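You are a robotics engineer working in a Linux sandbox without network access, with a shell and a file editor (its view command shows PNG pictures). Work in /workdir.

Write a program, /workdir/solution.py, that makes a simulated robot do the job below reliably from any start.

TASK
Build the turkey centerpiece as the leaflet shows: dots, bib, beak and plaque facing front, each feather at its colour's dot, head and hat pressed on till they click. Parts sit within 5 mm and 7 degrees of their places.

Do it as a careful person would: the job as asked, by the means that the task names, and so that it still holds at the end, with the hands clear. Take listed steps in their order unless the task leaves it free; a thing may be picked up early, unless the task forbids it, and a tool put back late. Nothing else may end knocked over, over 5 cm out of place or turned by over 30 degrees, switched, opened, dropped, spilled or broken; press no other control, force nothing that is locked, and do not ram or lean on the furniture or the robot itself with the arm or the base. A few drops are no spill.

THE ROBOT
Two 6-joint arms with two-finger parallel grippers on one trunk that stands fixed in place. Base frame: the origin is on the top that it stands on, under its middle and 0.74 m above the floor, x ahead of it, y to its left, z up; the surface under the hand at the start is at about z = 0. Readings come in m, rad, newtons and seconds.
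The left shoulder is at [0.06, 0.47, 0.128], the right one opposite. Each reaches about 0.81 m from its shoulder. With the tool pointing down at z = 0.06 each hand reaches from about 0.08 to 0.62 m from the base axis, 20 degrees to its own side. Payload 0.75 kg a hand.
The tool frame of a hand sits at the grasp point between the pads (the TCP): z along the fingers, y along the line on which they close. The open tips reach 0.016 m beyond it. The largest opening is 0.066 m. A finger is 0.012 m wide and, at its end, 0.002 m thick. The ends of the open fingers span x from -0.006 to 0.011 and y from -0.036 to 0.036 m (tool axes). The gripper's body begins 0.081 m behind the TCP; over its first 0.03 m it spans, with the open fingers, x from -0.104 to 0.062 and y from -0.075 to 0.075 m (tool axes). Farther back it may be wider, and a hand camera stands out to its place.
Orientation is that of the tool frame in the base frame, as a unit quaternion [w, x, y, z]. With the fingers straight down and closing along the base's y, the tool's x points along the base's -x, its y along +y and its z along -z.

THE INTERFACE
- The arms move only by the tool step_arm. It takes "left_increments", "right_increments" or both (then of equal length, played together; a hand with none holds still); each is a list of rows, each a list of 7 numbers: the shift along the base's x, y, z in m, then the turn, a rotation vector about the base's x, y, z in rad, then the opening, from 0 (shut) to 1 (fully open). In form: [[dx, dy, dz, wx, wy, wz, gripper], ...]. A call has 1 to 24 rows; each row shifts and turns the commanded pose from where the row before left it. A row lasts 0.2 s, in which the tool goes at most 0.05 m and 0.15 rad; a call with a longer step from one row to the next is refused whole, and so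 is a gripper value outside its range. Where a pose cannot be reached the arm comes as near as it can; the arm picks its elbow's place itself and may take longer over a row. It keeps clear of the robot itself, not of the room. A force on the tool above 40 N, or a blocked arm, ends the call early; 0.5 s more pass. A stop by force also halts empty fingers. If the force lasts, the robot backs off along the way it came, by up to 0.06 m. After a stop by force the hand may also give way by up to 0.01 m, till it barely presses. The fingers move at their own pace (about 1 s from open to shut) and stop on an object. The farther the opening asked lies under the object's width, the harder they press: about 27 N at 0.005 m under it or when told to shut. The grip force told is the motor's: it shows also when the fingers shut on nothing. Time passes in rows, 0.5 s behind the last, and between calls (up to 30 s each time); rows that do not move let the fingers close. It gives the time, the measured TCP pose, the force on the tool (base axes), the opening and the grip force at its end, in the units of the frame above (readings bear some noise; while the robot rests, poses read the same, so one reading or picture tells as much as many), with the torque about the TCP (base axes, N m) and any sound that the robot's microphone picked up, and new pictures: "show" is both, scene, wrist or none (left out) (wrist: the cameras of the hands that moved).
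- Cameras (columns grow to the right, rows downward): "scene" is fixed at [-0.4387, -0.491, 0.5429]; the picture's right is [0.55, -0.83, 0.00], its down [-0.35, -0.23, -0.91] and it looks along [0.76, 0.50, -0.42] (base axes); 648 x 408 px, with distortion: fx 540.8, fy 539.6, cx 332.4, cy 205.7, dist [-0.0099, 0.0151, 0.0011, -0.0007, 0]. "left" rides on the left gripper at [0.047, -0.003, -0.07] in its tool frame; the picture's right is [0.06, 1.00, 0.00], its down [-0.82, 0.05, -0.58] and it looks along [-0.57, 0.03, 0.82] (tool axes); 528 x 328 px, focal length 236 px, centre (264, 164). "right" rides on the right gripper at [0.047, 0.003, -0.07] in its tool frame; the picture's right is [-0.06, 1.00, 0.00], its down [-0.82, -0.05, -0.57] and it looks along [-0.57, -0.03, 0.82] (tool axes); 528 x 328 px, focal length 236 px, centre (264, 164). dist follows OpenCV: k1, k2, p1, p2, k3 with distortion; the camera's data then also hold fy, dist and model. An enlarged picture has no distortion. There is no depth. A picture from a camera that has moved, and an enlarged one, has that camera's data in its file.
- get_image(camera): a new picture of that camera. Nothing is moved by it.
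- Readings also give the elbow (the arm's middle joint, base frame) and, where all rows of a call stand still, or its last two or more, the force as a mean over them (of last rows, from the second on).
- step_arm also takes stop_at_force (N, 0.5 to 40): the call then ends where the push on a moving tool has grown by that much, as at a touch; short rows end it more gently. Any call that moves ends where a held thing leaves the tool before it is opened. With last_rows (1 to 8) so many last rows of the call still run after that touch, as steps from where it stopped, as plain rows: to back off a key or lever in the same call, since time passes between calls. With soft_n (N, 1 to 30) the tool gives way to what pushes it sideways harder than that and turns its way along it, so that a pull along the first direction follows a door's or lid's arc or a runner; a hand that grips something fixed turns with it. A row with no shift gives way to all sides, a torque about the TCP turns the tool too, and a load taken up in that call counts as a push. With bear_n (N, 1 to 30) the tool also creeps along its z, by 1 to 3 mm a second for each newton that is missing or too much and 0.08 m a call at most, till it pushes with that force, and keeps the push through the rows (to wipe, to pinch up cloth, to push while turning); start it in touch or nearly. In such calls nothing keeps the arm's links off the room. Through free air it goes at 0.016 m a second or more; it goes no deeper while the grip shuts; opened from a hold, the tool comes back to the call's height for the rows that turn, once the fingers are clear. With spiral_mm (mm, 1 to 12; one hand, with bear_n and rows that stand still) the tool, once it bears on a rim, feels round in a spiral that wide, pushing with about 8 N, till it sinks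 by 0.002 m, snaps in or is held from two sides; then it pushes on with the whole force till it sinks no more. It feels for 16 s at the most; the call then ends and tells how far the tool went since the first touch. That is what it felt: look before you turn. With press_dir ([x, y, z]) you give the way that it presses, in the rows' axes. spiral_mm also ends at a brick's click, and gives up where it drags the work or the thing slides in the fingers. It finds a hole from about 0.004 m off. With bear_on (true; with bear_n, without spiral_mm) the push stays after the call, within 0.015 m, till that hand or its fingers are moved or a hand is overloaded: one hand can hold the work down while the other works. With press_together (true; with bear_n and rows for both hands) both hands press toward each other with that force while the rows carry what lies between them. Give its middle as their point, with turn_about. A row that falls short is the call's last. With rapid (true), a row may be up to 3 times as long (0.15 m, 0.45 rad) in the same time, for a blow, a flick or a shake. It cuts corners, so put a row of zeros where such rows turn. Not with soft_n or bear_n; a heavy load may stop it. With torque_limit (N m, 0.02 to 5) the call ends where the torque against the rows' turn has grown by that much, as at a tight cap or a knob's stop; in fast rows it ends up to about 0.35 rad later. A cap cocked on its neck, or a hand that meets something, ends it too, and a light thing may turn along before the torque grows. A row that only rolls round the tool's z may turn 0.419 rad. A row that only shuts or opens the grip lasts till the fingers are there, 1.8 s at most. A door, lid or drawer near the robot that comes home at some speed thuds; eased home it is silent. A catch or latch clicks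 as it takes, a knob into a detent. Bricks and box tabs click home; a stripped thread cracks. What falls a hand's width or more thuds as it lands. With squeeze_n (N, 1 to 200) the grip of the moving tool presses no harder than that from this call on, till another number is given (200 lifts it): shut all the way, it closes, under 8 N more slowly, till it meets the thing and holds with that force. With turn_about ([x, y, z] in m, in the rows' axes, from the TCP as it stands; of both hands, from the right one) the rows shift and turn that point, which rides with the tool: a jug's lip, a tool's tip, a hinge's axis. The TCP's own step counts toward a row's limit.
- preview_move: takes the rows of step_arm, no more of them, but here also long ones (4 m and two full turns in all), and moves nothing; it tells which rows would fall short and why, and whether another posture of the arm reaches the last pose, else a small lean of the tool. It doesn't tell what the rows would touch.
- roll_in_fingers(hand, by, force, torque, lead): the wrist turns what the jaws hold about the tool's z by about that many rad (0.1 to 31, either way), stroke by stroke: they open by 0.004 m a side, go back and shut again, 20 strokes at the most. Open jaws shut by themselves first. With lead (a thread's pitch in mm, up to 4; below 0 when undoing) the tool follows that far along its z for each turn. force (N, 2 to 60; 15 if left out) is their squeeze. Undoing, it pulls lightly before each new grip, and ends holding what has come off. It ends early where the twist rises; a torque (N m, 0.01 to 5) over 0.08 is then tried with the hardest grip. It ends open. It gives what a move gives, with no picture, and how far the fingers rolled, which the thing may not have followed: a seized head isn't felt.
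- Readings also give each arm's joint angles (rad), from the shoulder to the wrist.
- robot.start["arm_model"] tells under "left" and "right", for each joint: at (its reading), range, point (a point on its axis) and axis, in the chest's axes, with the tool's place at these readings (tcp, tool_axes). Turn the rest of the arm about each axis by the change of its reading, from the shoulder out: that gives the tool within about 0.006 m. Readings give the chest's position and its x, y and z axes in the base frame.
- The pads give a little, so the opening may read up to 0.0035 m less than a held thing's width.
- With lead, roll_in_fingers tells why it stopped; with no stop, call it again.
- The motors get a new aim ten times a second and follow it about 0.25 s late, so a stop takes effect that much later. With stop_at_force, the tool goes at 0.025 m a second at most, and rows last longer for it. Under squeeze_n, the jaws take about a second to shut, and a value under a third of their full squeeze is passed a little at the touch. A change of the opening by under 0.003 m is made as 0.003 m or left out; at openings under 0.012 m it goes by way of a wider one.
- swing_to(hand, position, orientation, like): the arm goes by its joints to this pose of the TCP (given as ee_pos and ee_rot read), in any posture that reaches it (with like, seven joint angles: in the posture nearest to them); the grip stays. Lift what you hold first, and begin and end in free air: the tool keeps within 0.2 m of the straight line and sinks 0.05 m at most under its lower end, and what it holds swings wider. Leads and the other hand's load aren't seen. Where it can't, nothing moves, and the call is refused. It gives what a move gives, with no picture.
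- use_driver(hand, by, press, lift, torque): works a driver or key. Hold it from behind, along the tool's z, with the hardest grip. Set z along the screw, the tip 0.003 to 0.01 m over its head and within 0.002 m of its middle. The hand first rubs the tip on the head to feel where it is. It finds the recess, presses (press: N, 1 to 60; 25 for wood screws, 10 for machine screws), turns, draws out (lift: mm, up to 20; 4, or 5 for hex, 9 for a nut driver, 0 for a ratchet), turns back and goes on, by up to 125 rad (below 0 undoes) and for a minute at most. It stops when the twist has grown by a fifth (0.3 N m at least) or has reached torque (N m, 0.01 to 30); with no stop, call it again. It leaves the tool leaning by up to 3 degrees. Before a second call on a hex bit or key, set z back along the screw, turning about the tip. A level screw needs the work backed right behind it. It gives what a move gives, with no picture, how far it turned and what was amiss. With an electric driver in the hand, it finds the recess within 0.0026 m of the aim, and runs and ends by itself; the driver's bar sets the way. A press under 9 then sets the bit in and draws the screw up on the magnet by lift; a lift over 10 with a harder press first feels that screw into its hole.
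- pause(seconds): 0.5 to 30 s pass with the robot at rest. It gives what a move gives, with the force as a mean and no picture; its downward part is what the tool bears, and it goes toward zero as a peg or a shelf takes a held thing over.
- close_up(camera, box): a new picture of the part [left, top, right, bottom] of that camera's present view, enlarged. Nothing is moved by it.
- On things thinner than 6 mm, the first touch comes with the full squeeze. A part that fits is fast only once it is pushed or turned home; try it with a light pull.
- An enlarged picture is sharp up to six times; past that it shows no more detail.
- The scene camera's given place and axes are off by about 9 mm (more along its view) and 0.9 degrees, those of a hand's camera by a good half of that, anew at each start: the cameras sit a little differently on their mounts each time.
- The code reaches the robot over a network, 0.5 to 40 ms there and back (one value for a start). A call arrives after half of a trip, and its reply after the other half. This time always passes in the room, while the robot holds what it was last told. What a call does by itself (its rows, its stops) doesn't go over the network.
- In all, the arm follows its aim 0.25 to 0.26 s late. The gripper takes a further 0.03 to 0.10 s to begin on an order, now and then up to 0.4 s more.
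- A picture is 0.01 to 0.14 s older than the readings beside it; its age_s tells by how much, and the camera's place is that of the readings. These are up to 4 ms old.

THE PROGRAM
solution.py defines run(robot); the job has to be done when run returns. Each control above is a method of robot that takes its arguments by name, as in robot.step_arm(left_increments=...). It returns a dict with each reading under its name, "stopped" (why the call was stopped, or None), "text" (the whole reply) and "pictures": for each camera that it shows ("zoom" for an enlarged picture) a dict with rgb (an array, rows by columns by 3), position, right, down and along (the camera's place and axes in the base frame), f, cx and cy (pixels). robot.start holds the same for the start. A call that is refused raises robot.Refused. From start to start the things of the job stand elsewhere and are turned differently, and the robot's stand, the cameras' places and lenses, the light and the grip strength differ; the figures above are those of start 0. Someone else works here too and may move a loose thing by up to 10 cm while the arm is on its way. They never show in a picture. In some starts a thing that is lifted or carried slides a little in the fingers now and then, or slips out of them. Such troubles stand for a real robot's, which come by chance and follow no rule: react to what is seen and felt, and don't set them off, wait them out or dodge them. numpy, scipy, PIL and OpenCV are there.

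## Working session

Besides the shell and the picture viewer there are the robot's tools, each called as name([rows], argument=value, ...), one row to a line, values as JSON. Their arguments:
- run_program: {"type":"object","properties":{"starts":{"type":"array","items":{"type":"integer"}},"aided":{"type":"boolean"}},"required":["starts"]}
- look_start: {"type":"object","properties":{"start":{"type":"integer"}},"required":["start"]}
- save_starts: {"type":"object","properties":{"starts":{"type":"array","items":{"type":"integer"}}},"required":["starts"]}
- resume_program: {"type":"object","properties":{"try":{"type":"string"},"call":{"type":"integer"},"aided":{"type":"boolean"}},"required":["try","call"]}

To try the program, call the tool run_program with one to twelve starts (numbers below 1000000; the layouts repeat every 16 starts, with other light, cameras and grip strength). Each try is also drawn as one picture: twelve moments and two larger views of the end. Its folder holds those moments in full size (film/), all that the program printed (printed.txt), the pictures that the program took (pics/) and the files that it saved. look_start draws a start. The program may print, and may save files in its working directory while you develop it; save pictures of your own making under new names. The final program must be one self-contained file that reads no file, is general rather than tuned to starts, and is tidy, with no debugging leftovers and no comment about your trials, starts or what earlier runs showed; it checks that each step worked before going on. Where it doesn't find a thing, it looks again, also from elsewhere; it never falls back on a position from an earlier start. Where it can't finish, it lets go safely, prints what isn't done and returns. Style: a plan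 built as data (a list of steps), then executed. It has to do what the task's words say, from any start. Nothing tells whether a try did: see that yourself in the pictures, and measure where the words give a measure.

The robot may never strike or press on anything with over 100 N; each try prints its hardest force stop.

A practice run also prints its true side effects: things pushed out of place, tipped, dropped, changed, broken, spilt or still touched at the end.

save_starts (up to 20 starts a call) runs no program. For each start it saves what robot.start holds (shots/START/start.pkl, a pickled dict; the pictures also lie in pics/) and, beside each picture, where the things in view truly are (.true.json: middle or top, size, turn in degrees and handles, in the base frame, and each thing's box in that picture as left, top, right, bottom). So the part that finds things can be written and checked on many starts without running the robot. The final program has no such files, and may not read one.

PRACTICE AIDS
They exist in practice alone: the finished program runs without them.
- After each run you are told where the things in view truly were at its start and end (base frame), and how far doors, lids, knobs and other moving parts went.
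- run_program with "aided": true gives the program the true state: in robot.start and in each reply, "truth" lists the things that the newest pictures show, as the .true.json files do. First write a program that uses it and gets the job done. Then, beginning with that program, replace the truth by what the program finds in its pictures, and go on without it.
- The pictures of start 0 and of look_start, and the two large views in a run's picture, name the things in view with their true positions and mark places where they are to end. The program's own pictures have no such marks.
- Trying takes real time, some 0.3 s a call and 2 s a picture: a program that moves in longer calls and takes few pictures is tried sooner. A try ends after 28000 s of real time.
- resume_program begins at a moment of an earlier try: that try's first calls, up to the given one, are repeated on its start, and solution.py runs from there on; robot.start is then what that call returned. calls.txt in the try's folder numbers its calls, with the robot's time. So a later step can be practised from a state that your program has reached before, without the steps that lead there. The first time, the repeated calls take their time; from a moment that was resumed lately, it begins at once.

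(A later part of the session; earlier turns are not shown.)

```bash
cd /workdir; ls; wc -l src/*.py dev/*.py; cat src/76_seating.py
```

```text
build.sh
dev
mont.py
pics
runs
shots
show_layouts.py
solution.py
src
start0
    99 src/10_geometry.py
   129 src/20_solids.py
   120 src/30_shapes.py
   230 src/40_vision.py
    18 src/42_paints.py
   175 src/50_arm.py
   185 src/60_room.py
    81 src/62_calibration.py
    82 src/70_grips.py
    86 src/72_handling.py
    51 src/74_aligning.py
   104 src/76_seating.py
    11 dev/a1.py
    14 dev/a2.py
    22 dev/a3.py
    15 dev/a4.py
    14 dev/a5.py
    19 dev/a6.py
    27 dev/a7.py
    21 dev/a8.py
    10 dev/a9.py
    20 dev/aims.py
     4 dev/aims2.py
    27 dev/b1.py
    19 dev/b2.py
    16 dev/b3.py
    10 dev/b4.py
    15 dev/b5.py
    21 dev/b6.py
    22 dev/c1.py
    31 dev/c2.py
    30 dev/c3.py
    20 dev/c4.py
    13 dev/c5.py
    33 dev/core.py
    14 dev/d1.py
    20 dev/d2.py
    26 dev/e1.py
    42 dev/e10.py
    42 dev/e2.py
    25 dev/e3.py
    23 dev/e4.py
    24 dev/e5.py
    42 dev/e6.py
    55 dev/e7.py
    30 dev/e8.py
    25 dev/e9.py
    31 dev/fake.py
    23 dev/frict.py
    22 dev/frict2.py
    56 dev/hooks.py
    81 dev/kin0.py
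    23 dev/label.py
    13 dev/ld.py
     4 dev/moves.py
    14 dev/offline.py
    13 dev/over.py
    34 dev/paints.py
    39 dev/prep.py
    17 dev/sagfit.py
    39 dev/shapefit.py
    50 dev/shapes0.py
    12 dev/show.py
    10 dev/slip.py
    25 dev/stiff.py
    11 dev/stiff2.py
     8 dev/trace.py
  2687 total


# ---------------------------------------------------------------- putting a held part into its seat

@dataclass
class Seat:
    """A part's pose on its base, how deep it goes in, and in how many turns it looks the same.
    foot gives the half sizes of a sharp-edged foot; a part without one has a lead-in of its own."""
    part: str
    base: str
    pose: np.ndarray
    depth: float
    turns: int = 1
    foot: tuple = ()
    clicks: bool = False


def entry(seat, signs):
    """A part's poses, seen from its seat: those that lead up to the rim, and those within it.
    A sharp foot dips one corner in, slantwise, finds the two walls there, and then comes upright."""
    if not seat.foot:
        return [shift(z=seat.depth + height * MM) for height in (12, 8, 4)], [shift(z=seat.depth - 7 * MM)]
    foot, press = np.array(seat.foot) * MM, 1.3 * MM
    lean = np.minimum(np.arcsin(2.25 * MM / foot), 15 * DEG)
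    tilted = turn(EY, signs[0] * lean[0]) @ turn(EX, -signs[1] * lean[1]) @ shift(*(-foot * signs))
    poses = [shift(*(signs * (foot + np.minimum(-foot * np.sin(lean) - height, press))), seat.depth + height) @ tilted
             for height in np.array([11, 7, 3, -5.5]) * MM]
    return poses[:3], [poses[3], shift(*(signs * press), 1 * MM)]


def track_plinth(room, arm):
    """Follows the plinth, which slides a little when a part is pushed into it."""
    plinth = room.things["plinth"]
    view = room.look(arm, carry(plinth.pose, plinth.shape.points), 15)
    doubt = shaky(view, plinth.pose, 1 * MM, 0.3 * DEG) + spread([4 * MM, 4 * MM, 0], [0, 0, 2 * DEG])
    found = room.sight(view, plinth, doubt)
    if found.support > 0.45:
        plinth.put(level(found.pose))


class Seating:
    """One arm fits the part that it holds while the other watches."""

    def __init__(self, room, arm, seat, local):
        self.room, self.arm, self.watcher, self.seat, self.local = room, arm, arm.partner, seat, local
        self.part, self.base = room.things[seat.part], room.things[seat.base]
        self.cov = spread(3 * MM, 2 * DEG)
        corners = itertools.product((-1, 1), repeat=2) if seat.foot else [(1, 1)]
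        ways = [entry(seat, np.array(signs)) for signs in corners]
        options = [(arm, arm.hold, [self.tool_for(pose) for pose in above + within], above, within)
                   for above, within in ways]
        tools, self.above, self.within = (best_of(room, self.part, options) or options[0])[2:]
        self.hover = self.above.pop(0)
        self.posts = watch_posts(room, arm, self.base, self.goal @ self.hover,
                                 [tools[0], tools[3], *way_in(tools[-1])])

    @property
    def goal(self):
        return self.base.pose @ self.local

    @property
    def height(self):
        """How far the part stands out of its seat."""
        return (inverse(self.goal) @ self.part.pose)[2, 3]

    def tool_for(self, pose):
        return self.goal @ pose @ inverse(self.part.local)

    def check(self, arm):
        cov = compare(self.room, arm, self.part, self.base, self.cov)
        self.cov = self.cov if cov is None else cov
        return cov is not None

    def line_up(self):
        """Measures the hovering part against its base from two sides and from the hand that holds it."""
        seen = 0
        for post in sorted(self.posts, key=lambda joints: travel(joints, self.watcher.joints)):
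            self.room.peer(self.watcher, post)
            seen += self.check(self.watcher)
        return seen + self.check(self.arm)

    def enter(self):
        """Leads the part past the rim; tells whether it got there."""
        for pose in self.above:
            self.arm.glide(self.tool_for(pose))
        for pose in self.within:
            self.arm.glide(self.tool_for(pose), 2.5 * MM, touching=True)
        return self.height < self.seat.depth - (1.5 if self.seat.clicks else 3) * MM

    def push_home(self):
        """Pushes ever harder till the part is down, or has clicked; tells whether it is."""
        for beyond in range(6, 40, 4) if self.seat.clicks else (2, 5, 8):
            aside = (inverse(self.goal) @ self.part.pose)[:2, 3]
            heard = self.arm.glide(self.tool_for(shift(*aside, -beyond * MM)), 2.5 * MM, touching=True)
            if "click" in heard if self.seat.clicks else self.height < 2 * MM:
                return True
        return False

    def back_off(self):
        way_out = self.goal[:3, 2] * (self.hover[2, 3] - self.height)
        self.arm.glide(shift(*way_out) @ self.arm.pose, 4 * MM, touching=True)
        self.arm.glide(self.tool_for(self.hover))
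        track_plinth(self.room, self.watcher)
        self.cov = self.cov + spread(1.5 * MM, 1.5 * DEG)
```

```bash
cd /workdir; cat dev/e10.py; cat dev/hooks.py; cat dev/prep.py
```

```text
SEATS=[Seat('fan','plinth',shift(0,56*MM,21*MM),11*MM,1,(66,9.3))]+[Seat(c+' feather','fan',fan_spoke(c)@shift(z=43*MM),23*MM,2) for c in 'yellow green orange red purple teal pink'.split()]+[Seat('body','plinth',shift(0,-2*MM,21*MM),11*MM,1,(20,14)),Seat('head','body',shift(z=84*MM),7*MM,1,(),True),Seat('hat','head',shift(z=35.7*MM),7*MM,24,(),True),Seat('plaque','plinth',shift(0,-60*MM,21*MM),11*MM,1,(60,6))]
def err(s):
    e=offset(s.goal,s.part.pose);R=s.goal[:3,:3];return np.r_[e[:3]@R/MM,e[3:]@R/DEG].round(1)
_check=Seating.check
def check(s,a):
    p=s.part.pose;ok=_check(s,a);R=s.goal[:3,:3];e=offset(p,s.part.pose)
    say('  cmp',a.side[0],*((e[:3]@R/MM,e[3:]@R/DEG,'sd',np.sqrt(np.diag(R.T@s.cov[:3,:3]@R))/MM) if ok else ['failed']));return ok
Seating.check=check
_glide=Arm.glide
def glide(arm,pose,*a,**k):
    h=_glide(arm,pose,*a,**k);s=DEV.get('s')
    if s and arm.held:
        e=offset(pose@s.part.local,s.part.pose);R=s.goal[:3,:3];L=DEV['last']
        say('    glide z %.1f miss'%(s.height/MM),(e[:3]@R/MM).round(1),(e[3:]@R/DEG).round(1),'F',(np.array(L[arm.side+'_ft_force'])@R).round(0),'op %.1f'%(arm.opening/MM),[l for l in h.split('\n') if 'heard' in l] or '')
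        if k.get('touching') and s.seat.clicks and s.height<s.seat.depth+8*MM:
            keep=s.cov,s.part.local;s.cov=spread(1.5*MM,1*DEG);s.check(s.watcher);say('      seen',err(s),tr(s.part.name),tr(s.base.name)[-25:]);s.cov,s.part.local=keep
    return h
Arm.glide=glide
def job(room,seat,trials):
    T=room.things;thing,base=T[seat.part],T[seat.base];DEV['s']=None
    for k in range(3):
        o=best_of(room,thing,ways_to_carry(room,thing,thing.pose,[base.pose@seat.pose@turn(EZ,k*2*np.pi/seat.turns) for k in range(seat.turns)],seat.depth))
        if o is None: raise Setback('no carry')
        arm,grip,tools,goal=o;w=arm.partner;say('==',seat.part,arm.side,'lean %.0f'%np.degrees(np.arccos(-grip.pose[2,2])))
        room.park(w)
        try: take(room,arm,thing,grip);break
        except Setback as e:
            say(e)
            if arm.held: raise
            refind(room,thing)
    arm.glide(thing.pose@shift(z=(45 if thing.kind=='feather' else 30)*MM)@grip.pose)
    s=Seating(room,arm,seat,inverse(base.pose)@goal)
    room.go(arm,arm.reach(s.tool_for(s.hover@shift(z=15*MM))));arm.glide(s.tool_for(s.hover));DEV['s']=s
    for k in range(trials+3):
        s.line_up();ok=s.enter();ok and say('  PUSH',s.push_home());say('  TRIAL',thing.kind,'IN' if ok else 'OUT',err(s))
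        if ok and k>=trials: break
        s.back_off()
    else: raise Setback('would not go in')
    DEV['s']=None;let_go(arm,base);thing.put(s.goal,base);track_plinth(room,w);s.cov=spread(1*MM,2*DEG);s.check(w);say('  END',err(s),tr(seat.part))
def run2(robot):
    room=prep(robot);DEV['quiet']=1;set_plinth(room)
    for seat in SEATS[8:]: job(room,seat,3 if seat.foot else 0)


# ======== dev hooks
import pickle, time
np.set_printoptions(precision=2, suppress=True, linewidth=220)
DEV = dict(views=[], calls=0, truth={}, log=[], t0=time.time())
NAMES = {'turkey plinth':'plinth','tail fan':'fan','turkey body':'body','turkey head':'head','pilgrim hat':'hat','thanks plaque':'plaque','feather holder':'holder','turkey leaflet':'leaflet'}
LOG = open('dev.txt', 'w')
def say(*a):
    print('[%d]' % DEV['calls'], *a, file=LOG, flush=True)
def note_truth(r):
    for t in r.get('truth', []) or []:
        DEV['truth'][NAMES.get(t['name'], t['name'])] = t
class Spy:
    def __init__(s, robot):
        s.r = robot; s.start = robot.start; s.Refused = robot.Refused; note_truth(robot.start)
    def __getattr__(s, n):
        f = getattr(s.r, n)
        def call(**a):
            r = f(**a); DEV['calls'] += 1; DEV['last'] = r; note_truth(r)
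            DEV['log'].append((n, a, {k: v for k, v in r.items() if k not in ('pictures', 'text')}))
            return r
        return call
def true_pose(name):
    t = DEV['truth'][name]
    P = shift(*t['centre'][:2], t['foot_top_z'][0]) @ turn(EZ, t['yaw'] * DEG)
    return P @ shift(y=5 * MM) if name == 'head' else P
_look = Room.look
def look(self, arm, *a, **k):
    v = _look(self, arm, *a, **k)
    v.rec = dict(call=DEV['calls'], side=arm.side, camera=v.camera, gains=arm.gains, f=v.focal, cx=v.picture['cx'], cy=v.picture['cy'], joints=arm.joints,
                 things={n: t.pose for n, t in self.things.items() if t.known}, arms=[(b.opening, [p for _, p in b.parts()]) for b in self.arms], fits=[],
                 truth=DEV['last'].get('truth'), why=DEV.get('why'))
    DEV['views'].append(v.rec)
    return v
Room.look = look
_sight = Room.sight
def sight(self, view, thing, cov, pose=None):
    f = _sight(self, view, thing, cov, pose); p = thing.pose if pose is None else pose
    view.rec['fits'].append((thing.name, p, cov, f.pose, f.cov, f.support, f.count)); e = offset(p, f.pose)
    if not DEV.get('quiet'): say('   sight', thing.name, view.rec['side'], 'sup %.2f n %d' % (f.support, f.count), e[:3] / MM, e[3:] / DEG)
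    return f
Room.sight = sight
_follow=Arm.follow
def follow(arm,path,touching=False):
    q0,sag=arm.joints,arm.sag;h=_follow(arm,path,touching)
    DEV.setdefault('moves',[]).append(dict(call=DEV['calls'],side=arm.side,q0=q0,path=path,q=arm.joints,sag=sag,touching=touching,held=arm.held and arm.held.kind));return h
Arm.follow=follow
def dump():
    pickle.dump(DEV.get('moves'),open('moves.pkl','wb'))
    pickle.dump(DEV['views'], open('views.pkl', 'wb')); pickle.dump((DEV['log'], DEV['truth']), open('log.pkl', 'wb'))
    say('cpu %.0f s, wall %.0f s' % (time.process_time(), time.time() - DEV['t0']))
def run(robot):
    try: run2(Spy(robot))
    except Setback as e: say('SETBACK', e); print('SETBACK', e)
    finally: dump()
# dev: calibration + poses from truth
def prep(robot):
    room=Room(robot);T=room.things;S=[]
    for arm in room.arms: room.rise(arm)
    for arm in room.arms:
        side=np.sign(arm.shoulder[1,3])
        P=room.viewpoints(arm,np.array([.3,.15*side,0]),(.42,),(75,))
        room.go(arm,min(room.clear_postures(arm,P,arm.partner.parts()),key=lambda q:travel(q,arm.joints)))
        room.look(arm);S+=sight_fingers(room,arm);room.park(arm)
    adjust(room,S)
    T['plinth'].put(true_pose('plinth'));DEV['quiet']=1
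    for arm in room.arms:
        sight_plinth(room,arm,S);room.park(arm)
    r=adjust(room,S);say('rms',r[39:].reshape(-1,6).std(0));DEV['quiet']=0
    DEV['G']=G=T['plinth'].pose@inverse(true_pose('plinth'))
    for n,t in T.items():
        if n in DEV['truth'] and n!='plinth': t.put(G@true_pose(n))
    for c in COLOURS:
        t=T[c+' feather']
        if t.known: t.put(t.pose,T['holder'])
    room.floor=TALLEST_PART
    return room
def refind(room,thing):
    thing.put(DEV['G']@true_pose(thing.name));say('refind',thing.name)
def tr(n):
    t=DEV['truth'][n];return '%s c %s yaw %s tilt %s z %s'%(n,t['centre'],t['yaw'],t['tilt'],t['foot_top_z'])
JOBS=[('fan','plinth',shift(0,56*MM,21*MM),11*MM,1)]+[(c+' feather','fan',fan_spoke(c)@shift(z=43*MM),23*MM,2) for c in 'yellow green orange red purple teal pink'.split()]+[('body','plinth',shift(0,-2*MM,21*MM),11*MM,1),('head','body',shift(z=84*MM),7*MM,1),('hat','head',shift(z=35.7*MM),7*MM,24),('plaque','plinth',shift(0,-60*MM,21*MM),11*MM,1)]
def set_plinth(room):
    T=room.things;pl=T['plinth'];ob=Obstacles(room.standing([pl]));sk=pl.shape.skin;sk=sk[sk[:,2]>.02]
    C=[(np.hypot(x-.31,y-.05)+abs(da)*.002,shift(x,y)@turn(EZ,np.arctan2(y-.47,x-.06)+(90+da)*DEG)) for x in np.arange(.22,.4,.01) for y in np.arange(-.1,.12,.01) for da in (-10,-5,0,5)]
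    goal=next(P for c,P in sorted(C,key=lambda e:e[0]) if ob.gap(carry(P,sk))>.018)
    for k in range(4):
        e=offset(pl.pose,goal);say('plinth to go',e[:2]/MM,e[5]/DEG)
        if np.linalg.norm(e[:2])<16*MM and abs(e[5])<7*DEG: break
        path=slide_path(room,pl,goal);say('path',path and len(path))
        arm=slide(room,pl,path)
        P=list(room.clear_postures(arm,room.viewpoints(arm,pl.middle,(.36,),(60,75)),arm.partner.parts()))
        room.peer(arm,min(P,key=lambda q:travel(q,arm.joints)))
        v=room.look(arm,carry(pl.pose,pl.shape.points),25);f=room.sight(v,pl,spread([8*MM,8*MM,.5*MM],np.array([.2,.2,6])*DEG));pl.put(level(f.pose));say(tr('plinth'))
```

```bash
cd /workdir; cat src/10_geometry.py src/20_solids.py src/30_shapes.py
```

```text
import itertools
from dataclasses import dataclass, field
from functools import cached_property, lru_cache

import cv2
import numpy as np
from scipy.optimize import least_squares
from scipy.spatial import ConvexHull
from scipy.spatial.distance import cdist
from scipy.spatial.transform import Rotation

MM = 0.001
DEG = np.pi / 180
EX, EY, EZ = np.eye(3)


# ---------------------------------------------------------------- poses (4 x 4 matrices)

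def unit(v):
    return v / np.maximum(np.linalg.norm(v, axis=-1, keepdims=True), 1e-12)


def shift(x=0.0, y=0.0, z=0.0):
    pose = np.eye(4)
    pose[:3, 3] = x, y, z
    return pose


def turn(axis, angle):
    pose = np.eye(4)
    pose[:3, :3] = cv2.Rodrigues(np.asarray(axis, float) * angle)[0]
    return pose


def frame(rotation, origin):
    pose = shift(*origin)
    pose[:3, :3] = rotation
    return pose


def inverse(pose):
    return frame(pose[:3, :3].T, -pose[:3, :3].T @ pose[:3, 3])


def carry(pose, points):
    return np.asarray(points) @ pose[:3, :3].T + pose[:3, 3]


def nudge(pose, step):
    """The pose shifted by step[:3] and turned about its own origin by step[3:], in outer axes."""
    return frame(cv2.Rodrigues(np.array(step[3:], float))[0] @ pose[:3, :3], pose[:3, 3] + step[:3])


def offset(pose, other):
    """The step that nudges pose into other."""
    spin = Rotation.from_matrix(other[:3, :3] @ pose[:3, :3].T).as_rotvec()
    return np.r_[other[:3, 3] - pose[:3, 3], spin]


def apart(pose, other):
    """Distance and angle between two poses."""
    step = offset(pose, other)
    return np.linalg.norm(step[:3]), np.linalg.norm(step[3:])


def between(pose, other, spacing=2 * MM):
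    """Evenly spaced poses from just after pose up to other."""
    step = offset(pose, other)
    count = int(max(np.linalg.norm(step[:3]), 0.15 * np.linalg.norm(step[3:])) / spacing) + 1
    return [nudge(pose, step * k / count) for k in range(1, count + 1)]


def pointing(along, across, origin):
    """The pose whose z runs along one direction and whose y lies nearest to another."""
    z = unit(np.asarray(along, float))
    x = unit(np.cross(across, z))
    return frame(np.c_[x, np.cross(z, x), z], origin)


def bearing(azimuth, elevation):
    return np.array([np.cos(azimuth) * np.cos(elevation), np.sin(azimuth) * np.cos(elevation), np.sin(elevation)])


def heading(pose):
    return np.arctan2(pose[1, 0], pose[0, 0])


def spread(place, angle, axes=np.eye(3)):
    """Covariance of a step, from standard deviations along and about the given axes."""
    both = np.kron(np.eye(2), axes)
    sigma = np.r_[np.broadcast_to(place, 3), np.broadcast_to(angle, 3)]
    return both @ np.diag(sigma ** 2) @ both.T


def lever(arm):
    """Maps a step about one point to the same step about a point that lies arm away from it."""
    matrix = np.eye(6)
    matrix[:3, 3:] = np.cross(np.eye(3), arm).T
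    return matrix


# ---------------------------------------------------------------- shapes made of convex solids

class Solid:
    """A convex piece of one paint."""

    def __init__(self, points, paint, outlined=True):
        self.points, self.paint, self.outlined = np.asarray(points, float), paint, outlined
        self.planes = np.unique(ConvexHull(self.points).equations.round(7), axis=0)
        self.centre = (self.points.max(0) + self.points.min(0)) / 2
        self.radius = np.linalg.norm(self.points - self.centre, axis=1).max()

    def hit(self, eye, rays):
        """Distance along each unit ray at which it enters the solid; infinite where it misses."""
        depth = np.full(len(rays), np.inf)
        to_centre = self.centre - eye
        near = np.nonzero(to_centre @ to_centre - (rays @ to_centre) ** 2 < self.radius ** 2)[0]
        if len(near):
            slope = rays[near] @ self.planes[:, :3].T
            cut = -(self.planes[:, :3] @ eye + self.planes[:, 3]) / np.where(slope == 0, 1e-12, slope)
            enter = np.where(slope < 0, cut, -np.inf).max(1)
            leave = np.where(slope >= 0, cut, np.inf).min(1)
            depth[near] = np.where((enter < leave) & (enter > 0), enter, np.inf)
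        return depth

    def skin(self, spacing):
        """Points all over the surface, about so far apart."""
        found = [self.points]
        for corners in self.points[ConvexHull(self.points).simplices]:
            count = int(1.5 * cdist(corners, corners).max() / spacing) + 1
            shares = [(a, b, count - a - b) for a in range(count + 1) for b in range(count + 1 - a)]
            found.append(np.array(shares) @ corners / count)
        found = np.vstack(found)
        return found[np.unique(np.floor(found / spacing), axis=0, return_index=True)[1]]


@dataclass
class Mark:
    """A closed line on a surface (a hole's rim, a painted patch), anticlockwise seen from outside."""
    points: np.ndarray
    inner: str
    outer: str
    hole: bool = False
    facing: np.ndarray = field(init=False)

    def __post_init__(self):
        self.facing = unit(np.cross(self.points, np.roll(self.points, -1, 0)).sum(0))


class Shape:
    def __init__(self, solids, marks=(), creases=()):
        """creases: sharp edges as (end, other end, one face's normal, the other's, paint)."""
        self.solids, self.marks, self.creases = list(solids), list(marks), list(creases)
        self.points = np.vstack([solid.points for solid in self.solids])
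        self.centre = (self.points.max(0) + self.points.min(0)) / 2
        self.radius = np.linalg.norm(self.points - self.centre, axis=1).max()

    @cached_property
    def skin(self):
        return np.vstack([solid.skin(np.clip(solid.radius / 4, 5 * MM, 18 * MM)) for solid in self.solids])


class Obstacles:
    """The table top and some placed shapes, ready for asking how near points come to them."""

    def __init__(self, things):
        placed = [(solid, pose) for shape, pose in things for solid in shape.solids]
        self.centres = np.array([carry(pose, solid.centre) for solid, pose in placed])
        self.radii = np.array([solid.radius for solid, _ in placed])
        self.planes = [solid.planes @ inverse(pose) for solid, pose in placed]

    def gap(self, points, enough=40 * MM):
        least = min(enough, points[:, 2].min())
        outside = cdist(self.centres, points) - self.radii[:, None]
        for index in np.nonzero(outside.min(1) < least)[0]:
            near, planes = points[outside[index] < least], self.planes[index]
            if len(near):
                least = min(least, (near @ planes[:, :3].T + planes[:, 3]).max(1).min())
        return least


# The builders below take millimetres and give points in metres.

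def box(x, y, z):
    return np.array(list(itertools.product(x, y, z))) * MM


def oblong(half_x, half_y, y=0.0, z=0.0):
    return np.array([[-half_x, y - half_y, z], [half_x, y - half_y, z],
                     [half_x, y + half_y, z], [-half_x, y + half_y, z]]) * MM


def ring(radius, z=0.0, count=24):
    angle = np.arange(count) * 2 * np.pi / count
    return np.c_[radius * np.cos(angle), radius * np.sin(angle), np.full(count, z)] * MM


def lathe(profile, count=24):
    return np.vstack([ring(radius, z, count) for radius, z in profile])


def ellipsoid(centre, radii, count=20):
    angle = np.linspace(0.06, np.pi - 0.06, count // 2 + 2)
    return lathe(zip(np.sin(angle), np.cos(angle)), count) * radii + np.array(centre) * MM


def slab(outline, half):
    """An outline in the x-z plane, made thick along y."""
    return np.array([[x, y, z] for y in (-half, half) for x, z in outline]) * MM


def slab_creases(outline, half, paint):
    """The rims of both faces of a slab whose outline runs anticlockwise in x, z."""
    found = []
    for (x0, z0), (x1, z1) in zip(outline, np.roll(outline, -1, 0)):
        side = unit(np.array([z1 - z0, 0, x0 - x1]))
        for sign in (-1, 1):
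            ends = np.array([[x0, sign * half, z0], [x1, sign * half, z1]]) * MM
            found.append((*ends, side, sign * EY, paint))
    return found


def block(length, width, height, paint):
    """The solid and the creases of a block that stands on the origin."""
    outline = np.array([[length / 2, 0], [length / 2, height], [-length / 2, height], [-length / 2, 0]])
    across = [(np.array([x, -width / 2, z]) * MM, np.array([x, width / 2, z]) * MM,
               np.sign(x) * EX, EZ if z else -EZ, paint) for x, z in outline]
    return Solid(slab(outline, width / 2), paint), slab_creases(outline, width / 2, paint) + across


# ---------------------------------------------------------------- the kit (each part's front is its -y)

COLOURS = ("purple", "red", "orange", "yellow", "green", "teal", "pink")
HOLDER_SLOTS = [(x * MM, -45 * MM) for x in (-93, -31, 31, 93)] + [(x * MM, 45 * MM) for x in (-62, 0, 62)]


def fan_spoke(colour):
    """The pose on the fan whose z runs from the hub out through that colour's slot."""
    return shift(z=16 * MM) @ turn(EY, (COLOURS.index(colour) - 3) * 20 * DEG)


def plinth_shape():
    solid, creases = block(210, 164, 32, "walnut")
    holes = [oblong(66.5, 10, 56, 32), oblong(20.5, 14.5, -2, 32), oblong(60.5, 6.5, -60, 32)]
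    return Shape([solid], [Mark(hole, "walnut", "walnut", True) for hole in holes], creases)


def fan_shape(radius=66, hub=16, half=9.3, slot=(6.8, 4.5), dot=(54.4, 6.05)):
    angle = np.linspace(0, np.pi, 25)
    outline = np.r_[[[radius, 0]], np.c_[radius * np.cos(angle), hub + radius * np.sin(angle)], [[-radius, 0]]]
    marks = []
    for colour in COLOURS:
        spoke = fan_spoke(colour)
        face = spoke @ shift(0, -half * MM, dot[0] * MM) @ turn(EX, 90 * DEG)
        marks += [Mark(carry(spoke, oblong(*slot, 0, radius - 0.2)), "beech", "beech", True),
                  Mark(carry(face, ring(dot[1], 0, 16)), colour, "white")]
    return Shape([Solid(slab(outline, half), "beech")], marks, slab_creases(outline, half, "beech"))


def feather_shape(colour, side=((7.5, 24.5), (12.8, 54.5), (15.5, 85), (14.4, 100.6), (9.4, 113.1), (2.7, 119)),
                  half=3.7, quill=(5.45, 3.75), tip=(3.7, 3, 2)):
    outline = np.array([*side, *[(-x, z) for x, z in side[::-1]]])
    stem = np.r_[oblong(*tip[:2]), oblong(*quill, 0, tip[2]), oblong(*quill, 0, side[0][1])]
    return Shape([Solid(slab(outline, half), colour), Solid(stem, "peg")], [], slab_creases(outline, half, colour))


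def peg(bottom, top):
    return Solid(lathe([(2.5, bottom), (2.5, top - 1), (1.5, top)], 12), "peg")


def body_shape(belly=((16, 12.5), (22.1, 18.8), (25.6, 35), (24.8, 47.5), (21, 55.4), (16.4, 64), (9.6, 73)),
               neck=(9.6, 83.8), wing=(25.4, 39.1, 4.35, 14.8, 19.4), bib=(-21.5, 37.3, 13.85, 4.8, 17.2)):
    foot, creases = block(40, 28, 12.5, "foot")
    solids = [Solid(lathe(belly), "brown"), Solid(lathe([(neck[0], 70), neck]), "brown"), foot, peg(80, 91),
              Solid(ellipsoid((0, *bib[:2]), bib[2:]), "cream")]
    solids += [Solid(ellipsoid((sign * wing[0], 0, wing[1]), wing[2:]), "wing") for sign in (-1, 1)]
    return Shape(solids, [Mark(ring(*neck), "brown", "brown")], creases)


def head_shape(middle=16, radius=19, collar=(6, 35.7), top=42.5, beak=(5.2, 28.8, 16), eye=(24, 22.2, 4.2, 2)):
    cone = np.r_[ring(beak[0], 17, 12), ring(0.4, beak[1], 6)]
    angle = np.linspace(np.arccos(middle / radius), np.pi - 0.1, 16)
    ball = lathe(zip(radius * np.sin(angle), middle - radius * np.cos(angle)), 32)
    solids = [Solid(ball, "face"), Solid(lathe([(collar[0], 30), collar]), "face"),
              peg(34, top), Solid(carry(shift(z=beak[2] * MM) @ turn(EX, 90 * DEG), cone), "beak"),
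              Solid(ellipsoid((3, -18, 8.5), (2.5, 2.5, 5), 12), "red", outlined=False)]
    marks = []
    for sign in (-1, 1):
        socket = shift(z=middle * MM) @ turn(EZ, sign * eye[0] * DEG) @ turn(EX, (90 - eye[1]) * DEG)
        marks += [Mark(carry(socket, ring(eye[2], radius - 0.3, 12)), "white", "face"),
                  Mark(carry(socket, ring(eye[3], radius + 0.2, 12)), "black", "white")]
    return Shape(solids, marks)


def hat_shape(brim=(21, 2.4), band=(13.8, 13.15, 9), crown=(11.75, 26.4)):
    solids = [Solid(lathe([(brim[0], 0), brim], 32), "black"),
              Solid(lathe([(band[0], brim[1]), band[1:]], 32), "gold"),
              Solid(lathe([band[1:], crown], 32), "black")]
    return Shape(solids)


def plaque_shape():
    solid, creases = block(120, 12, 36, "cream")
    return Shape([solid], [], creases)


def holder_shape():
    solid, creases = block(236, 130, 26, "pine")
    return Shape([solid], [], creases)


def leaflet_shape(front=-96, top=(20, 265), back=97):
    board = np.r_[box((-210, 210), (front, front + 3), (0,)), box((-210, 210), (top[0], top[0] + 3), top[1:])]
    stand = np.r_[box((-205, 205), (front + 10, back), (0,)), box((-205, 205), top[:1], (top[1] - 30,))]
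    return Shape([Solid(board, "paper"), Solid(stand, "any", outlined=False)])


# ---------------------------------------------------------------- the robot's own parts

def finger_piece(*levels):
    """Part of the +y finger, from cross-sections (z, least x, most x, inner y, outer y)."""
    return np.vstack([box(level[1:3], level[3:], level[:1]) for level in levels])


TIP_END, TIP_ROOT = (16, -1.6, 8.2, -0.15, 1.4), (-12, -11.5, 14.1, 2.55, 12.7)
FINGER = Shape([Solid(finger_piece(TIP_END, TIP_ROOT), "finger"),
                Solid(finger_piece((-12, -11.7, 14.3, 2.3, 13), (-52, -29, 29, 3, 23), (-81, -22, 22, 3, 23)),
                      "finger", outlined=False)])
PALM = Shape(Solid(box(*span), "finger", outlined=False) for span in (
    ((-24, 24), (-76, 76), (-114, -81)), ((24, 64), (-10, 10), (-92, -66)),
    ((-106, -50), (-28, 28), (-146, -92)), ((-50, 28), (-28, 28), (-200, -114))))
FOREARM = Shape([Solid(box((-25, 25), (-28, 28), (-25, 270)), "finger", outlined=False)])
UPPER_ARM = Shape([Solid(box((-70, 25), (-32, 32), (120, 330)), "finger", outlined=False)])
ARM_BASE = Shape([Solid(lathe([(112, 0), (112, 12), (75, 80), (60, 165)], 12), "finger", outlined=False)])
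POLE = Shape([Solid(lathe([(55, 0), (55, 50), (40, 110)], 12), "finger", outlined=False),
              Solid(np.r_[ring(32, 60, 8), ring(45, 700, 8) - 0.18 * EX], "finger", outlined=False)])


def finger_points(points, opening):
    """Points of one finger, placed on both fingers of a hand that stands so far open."""
    return [(points + EY * opening / 2) * [1, sign, 1] for sign in (1, -1)]


@lru_cache(maxsize=64)
def hand_shape(opening):
    fingers = [Solid(points, solid.paint, solid.outlined)
               for solid in FINGER.solids for points in finger_points(solid.points, opening)]
    return Shape(fingers + PALM.solids)
```

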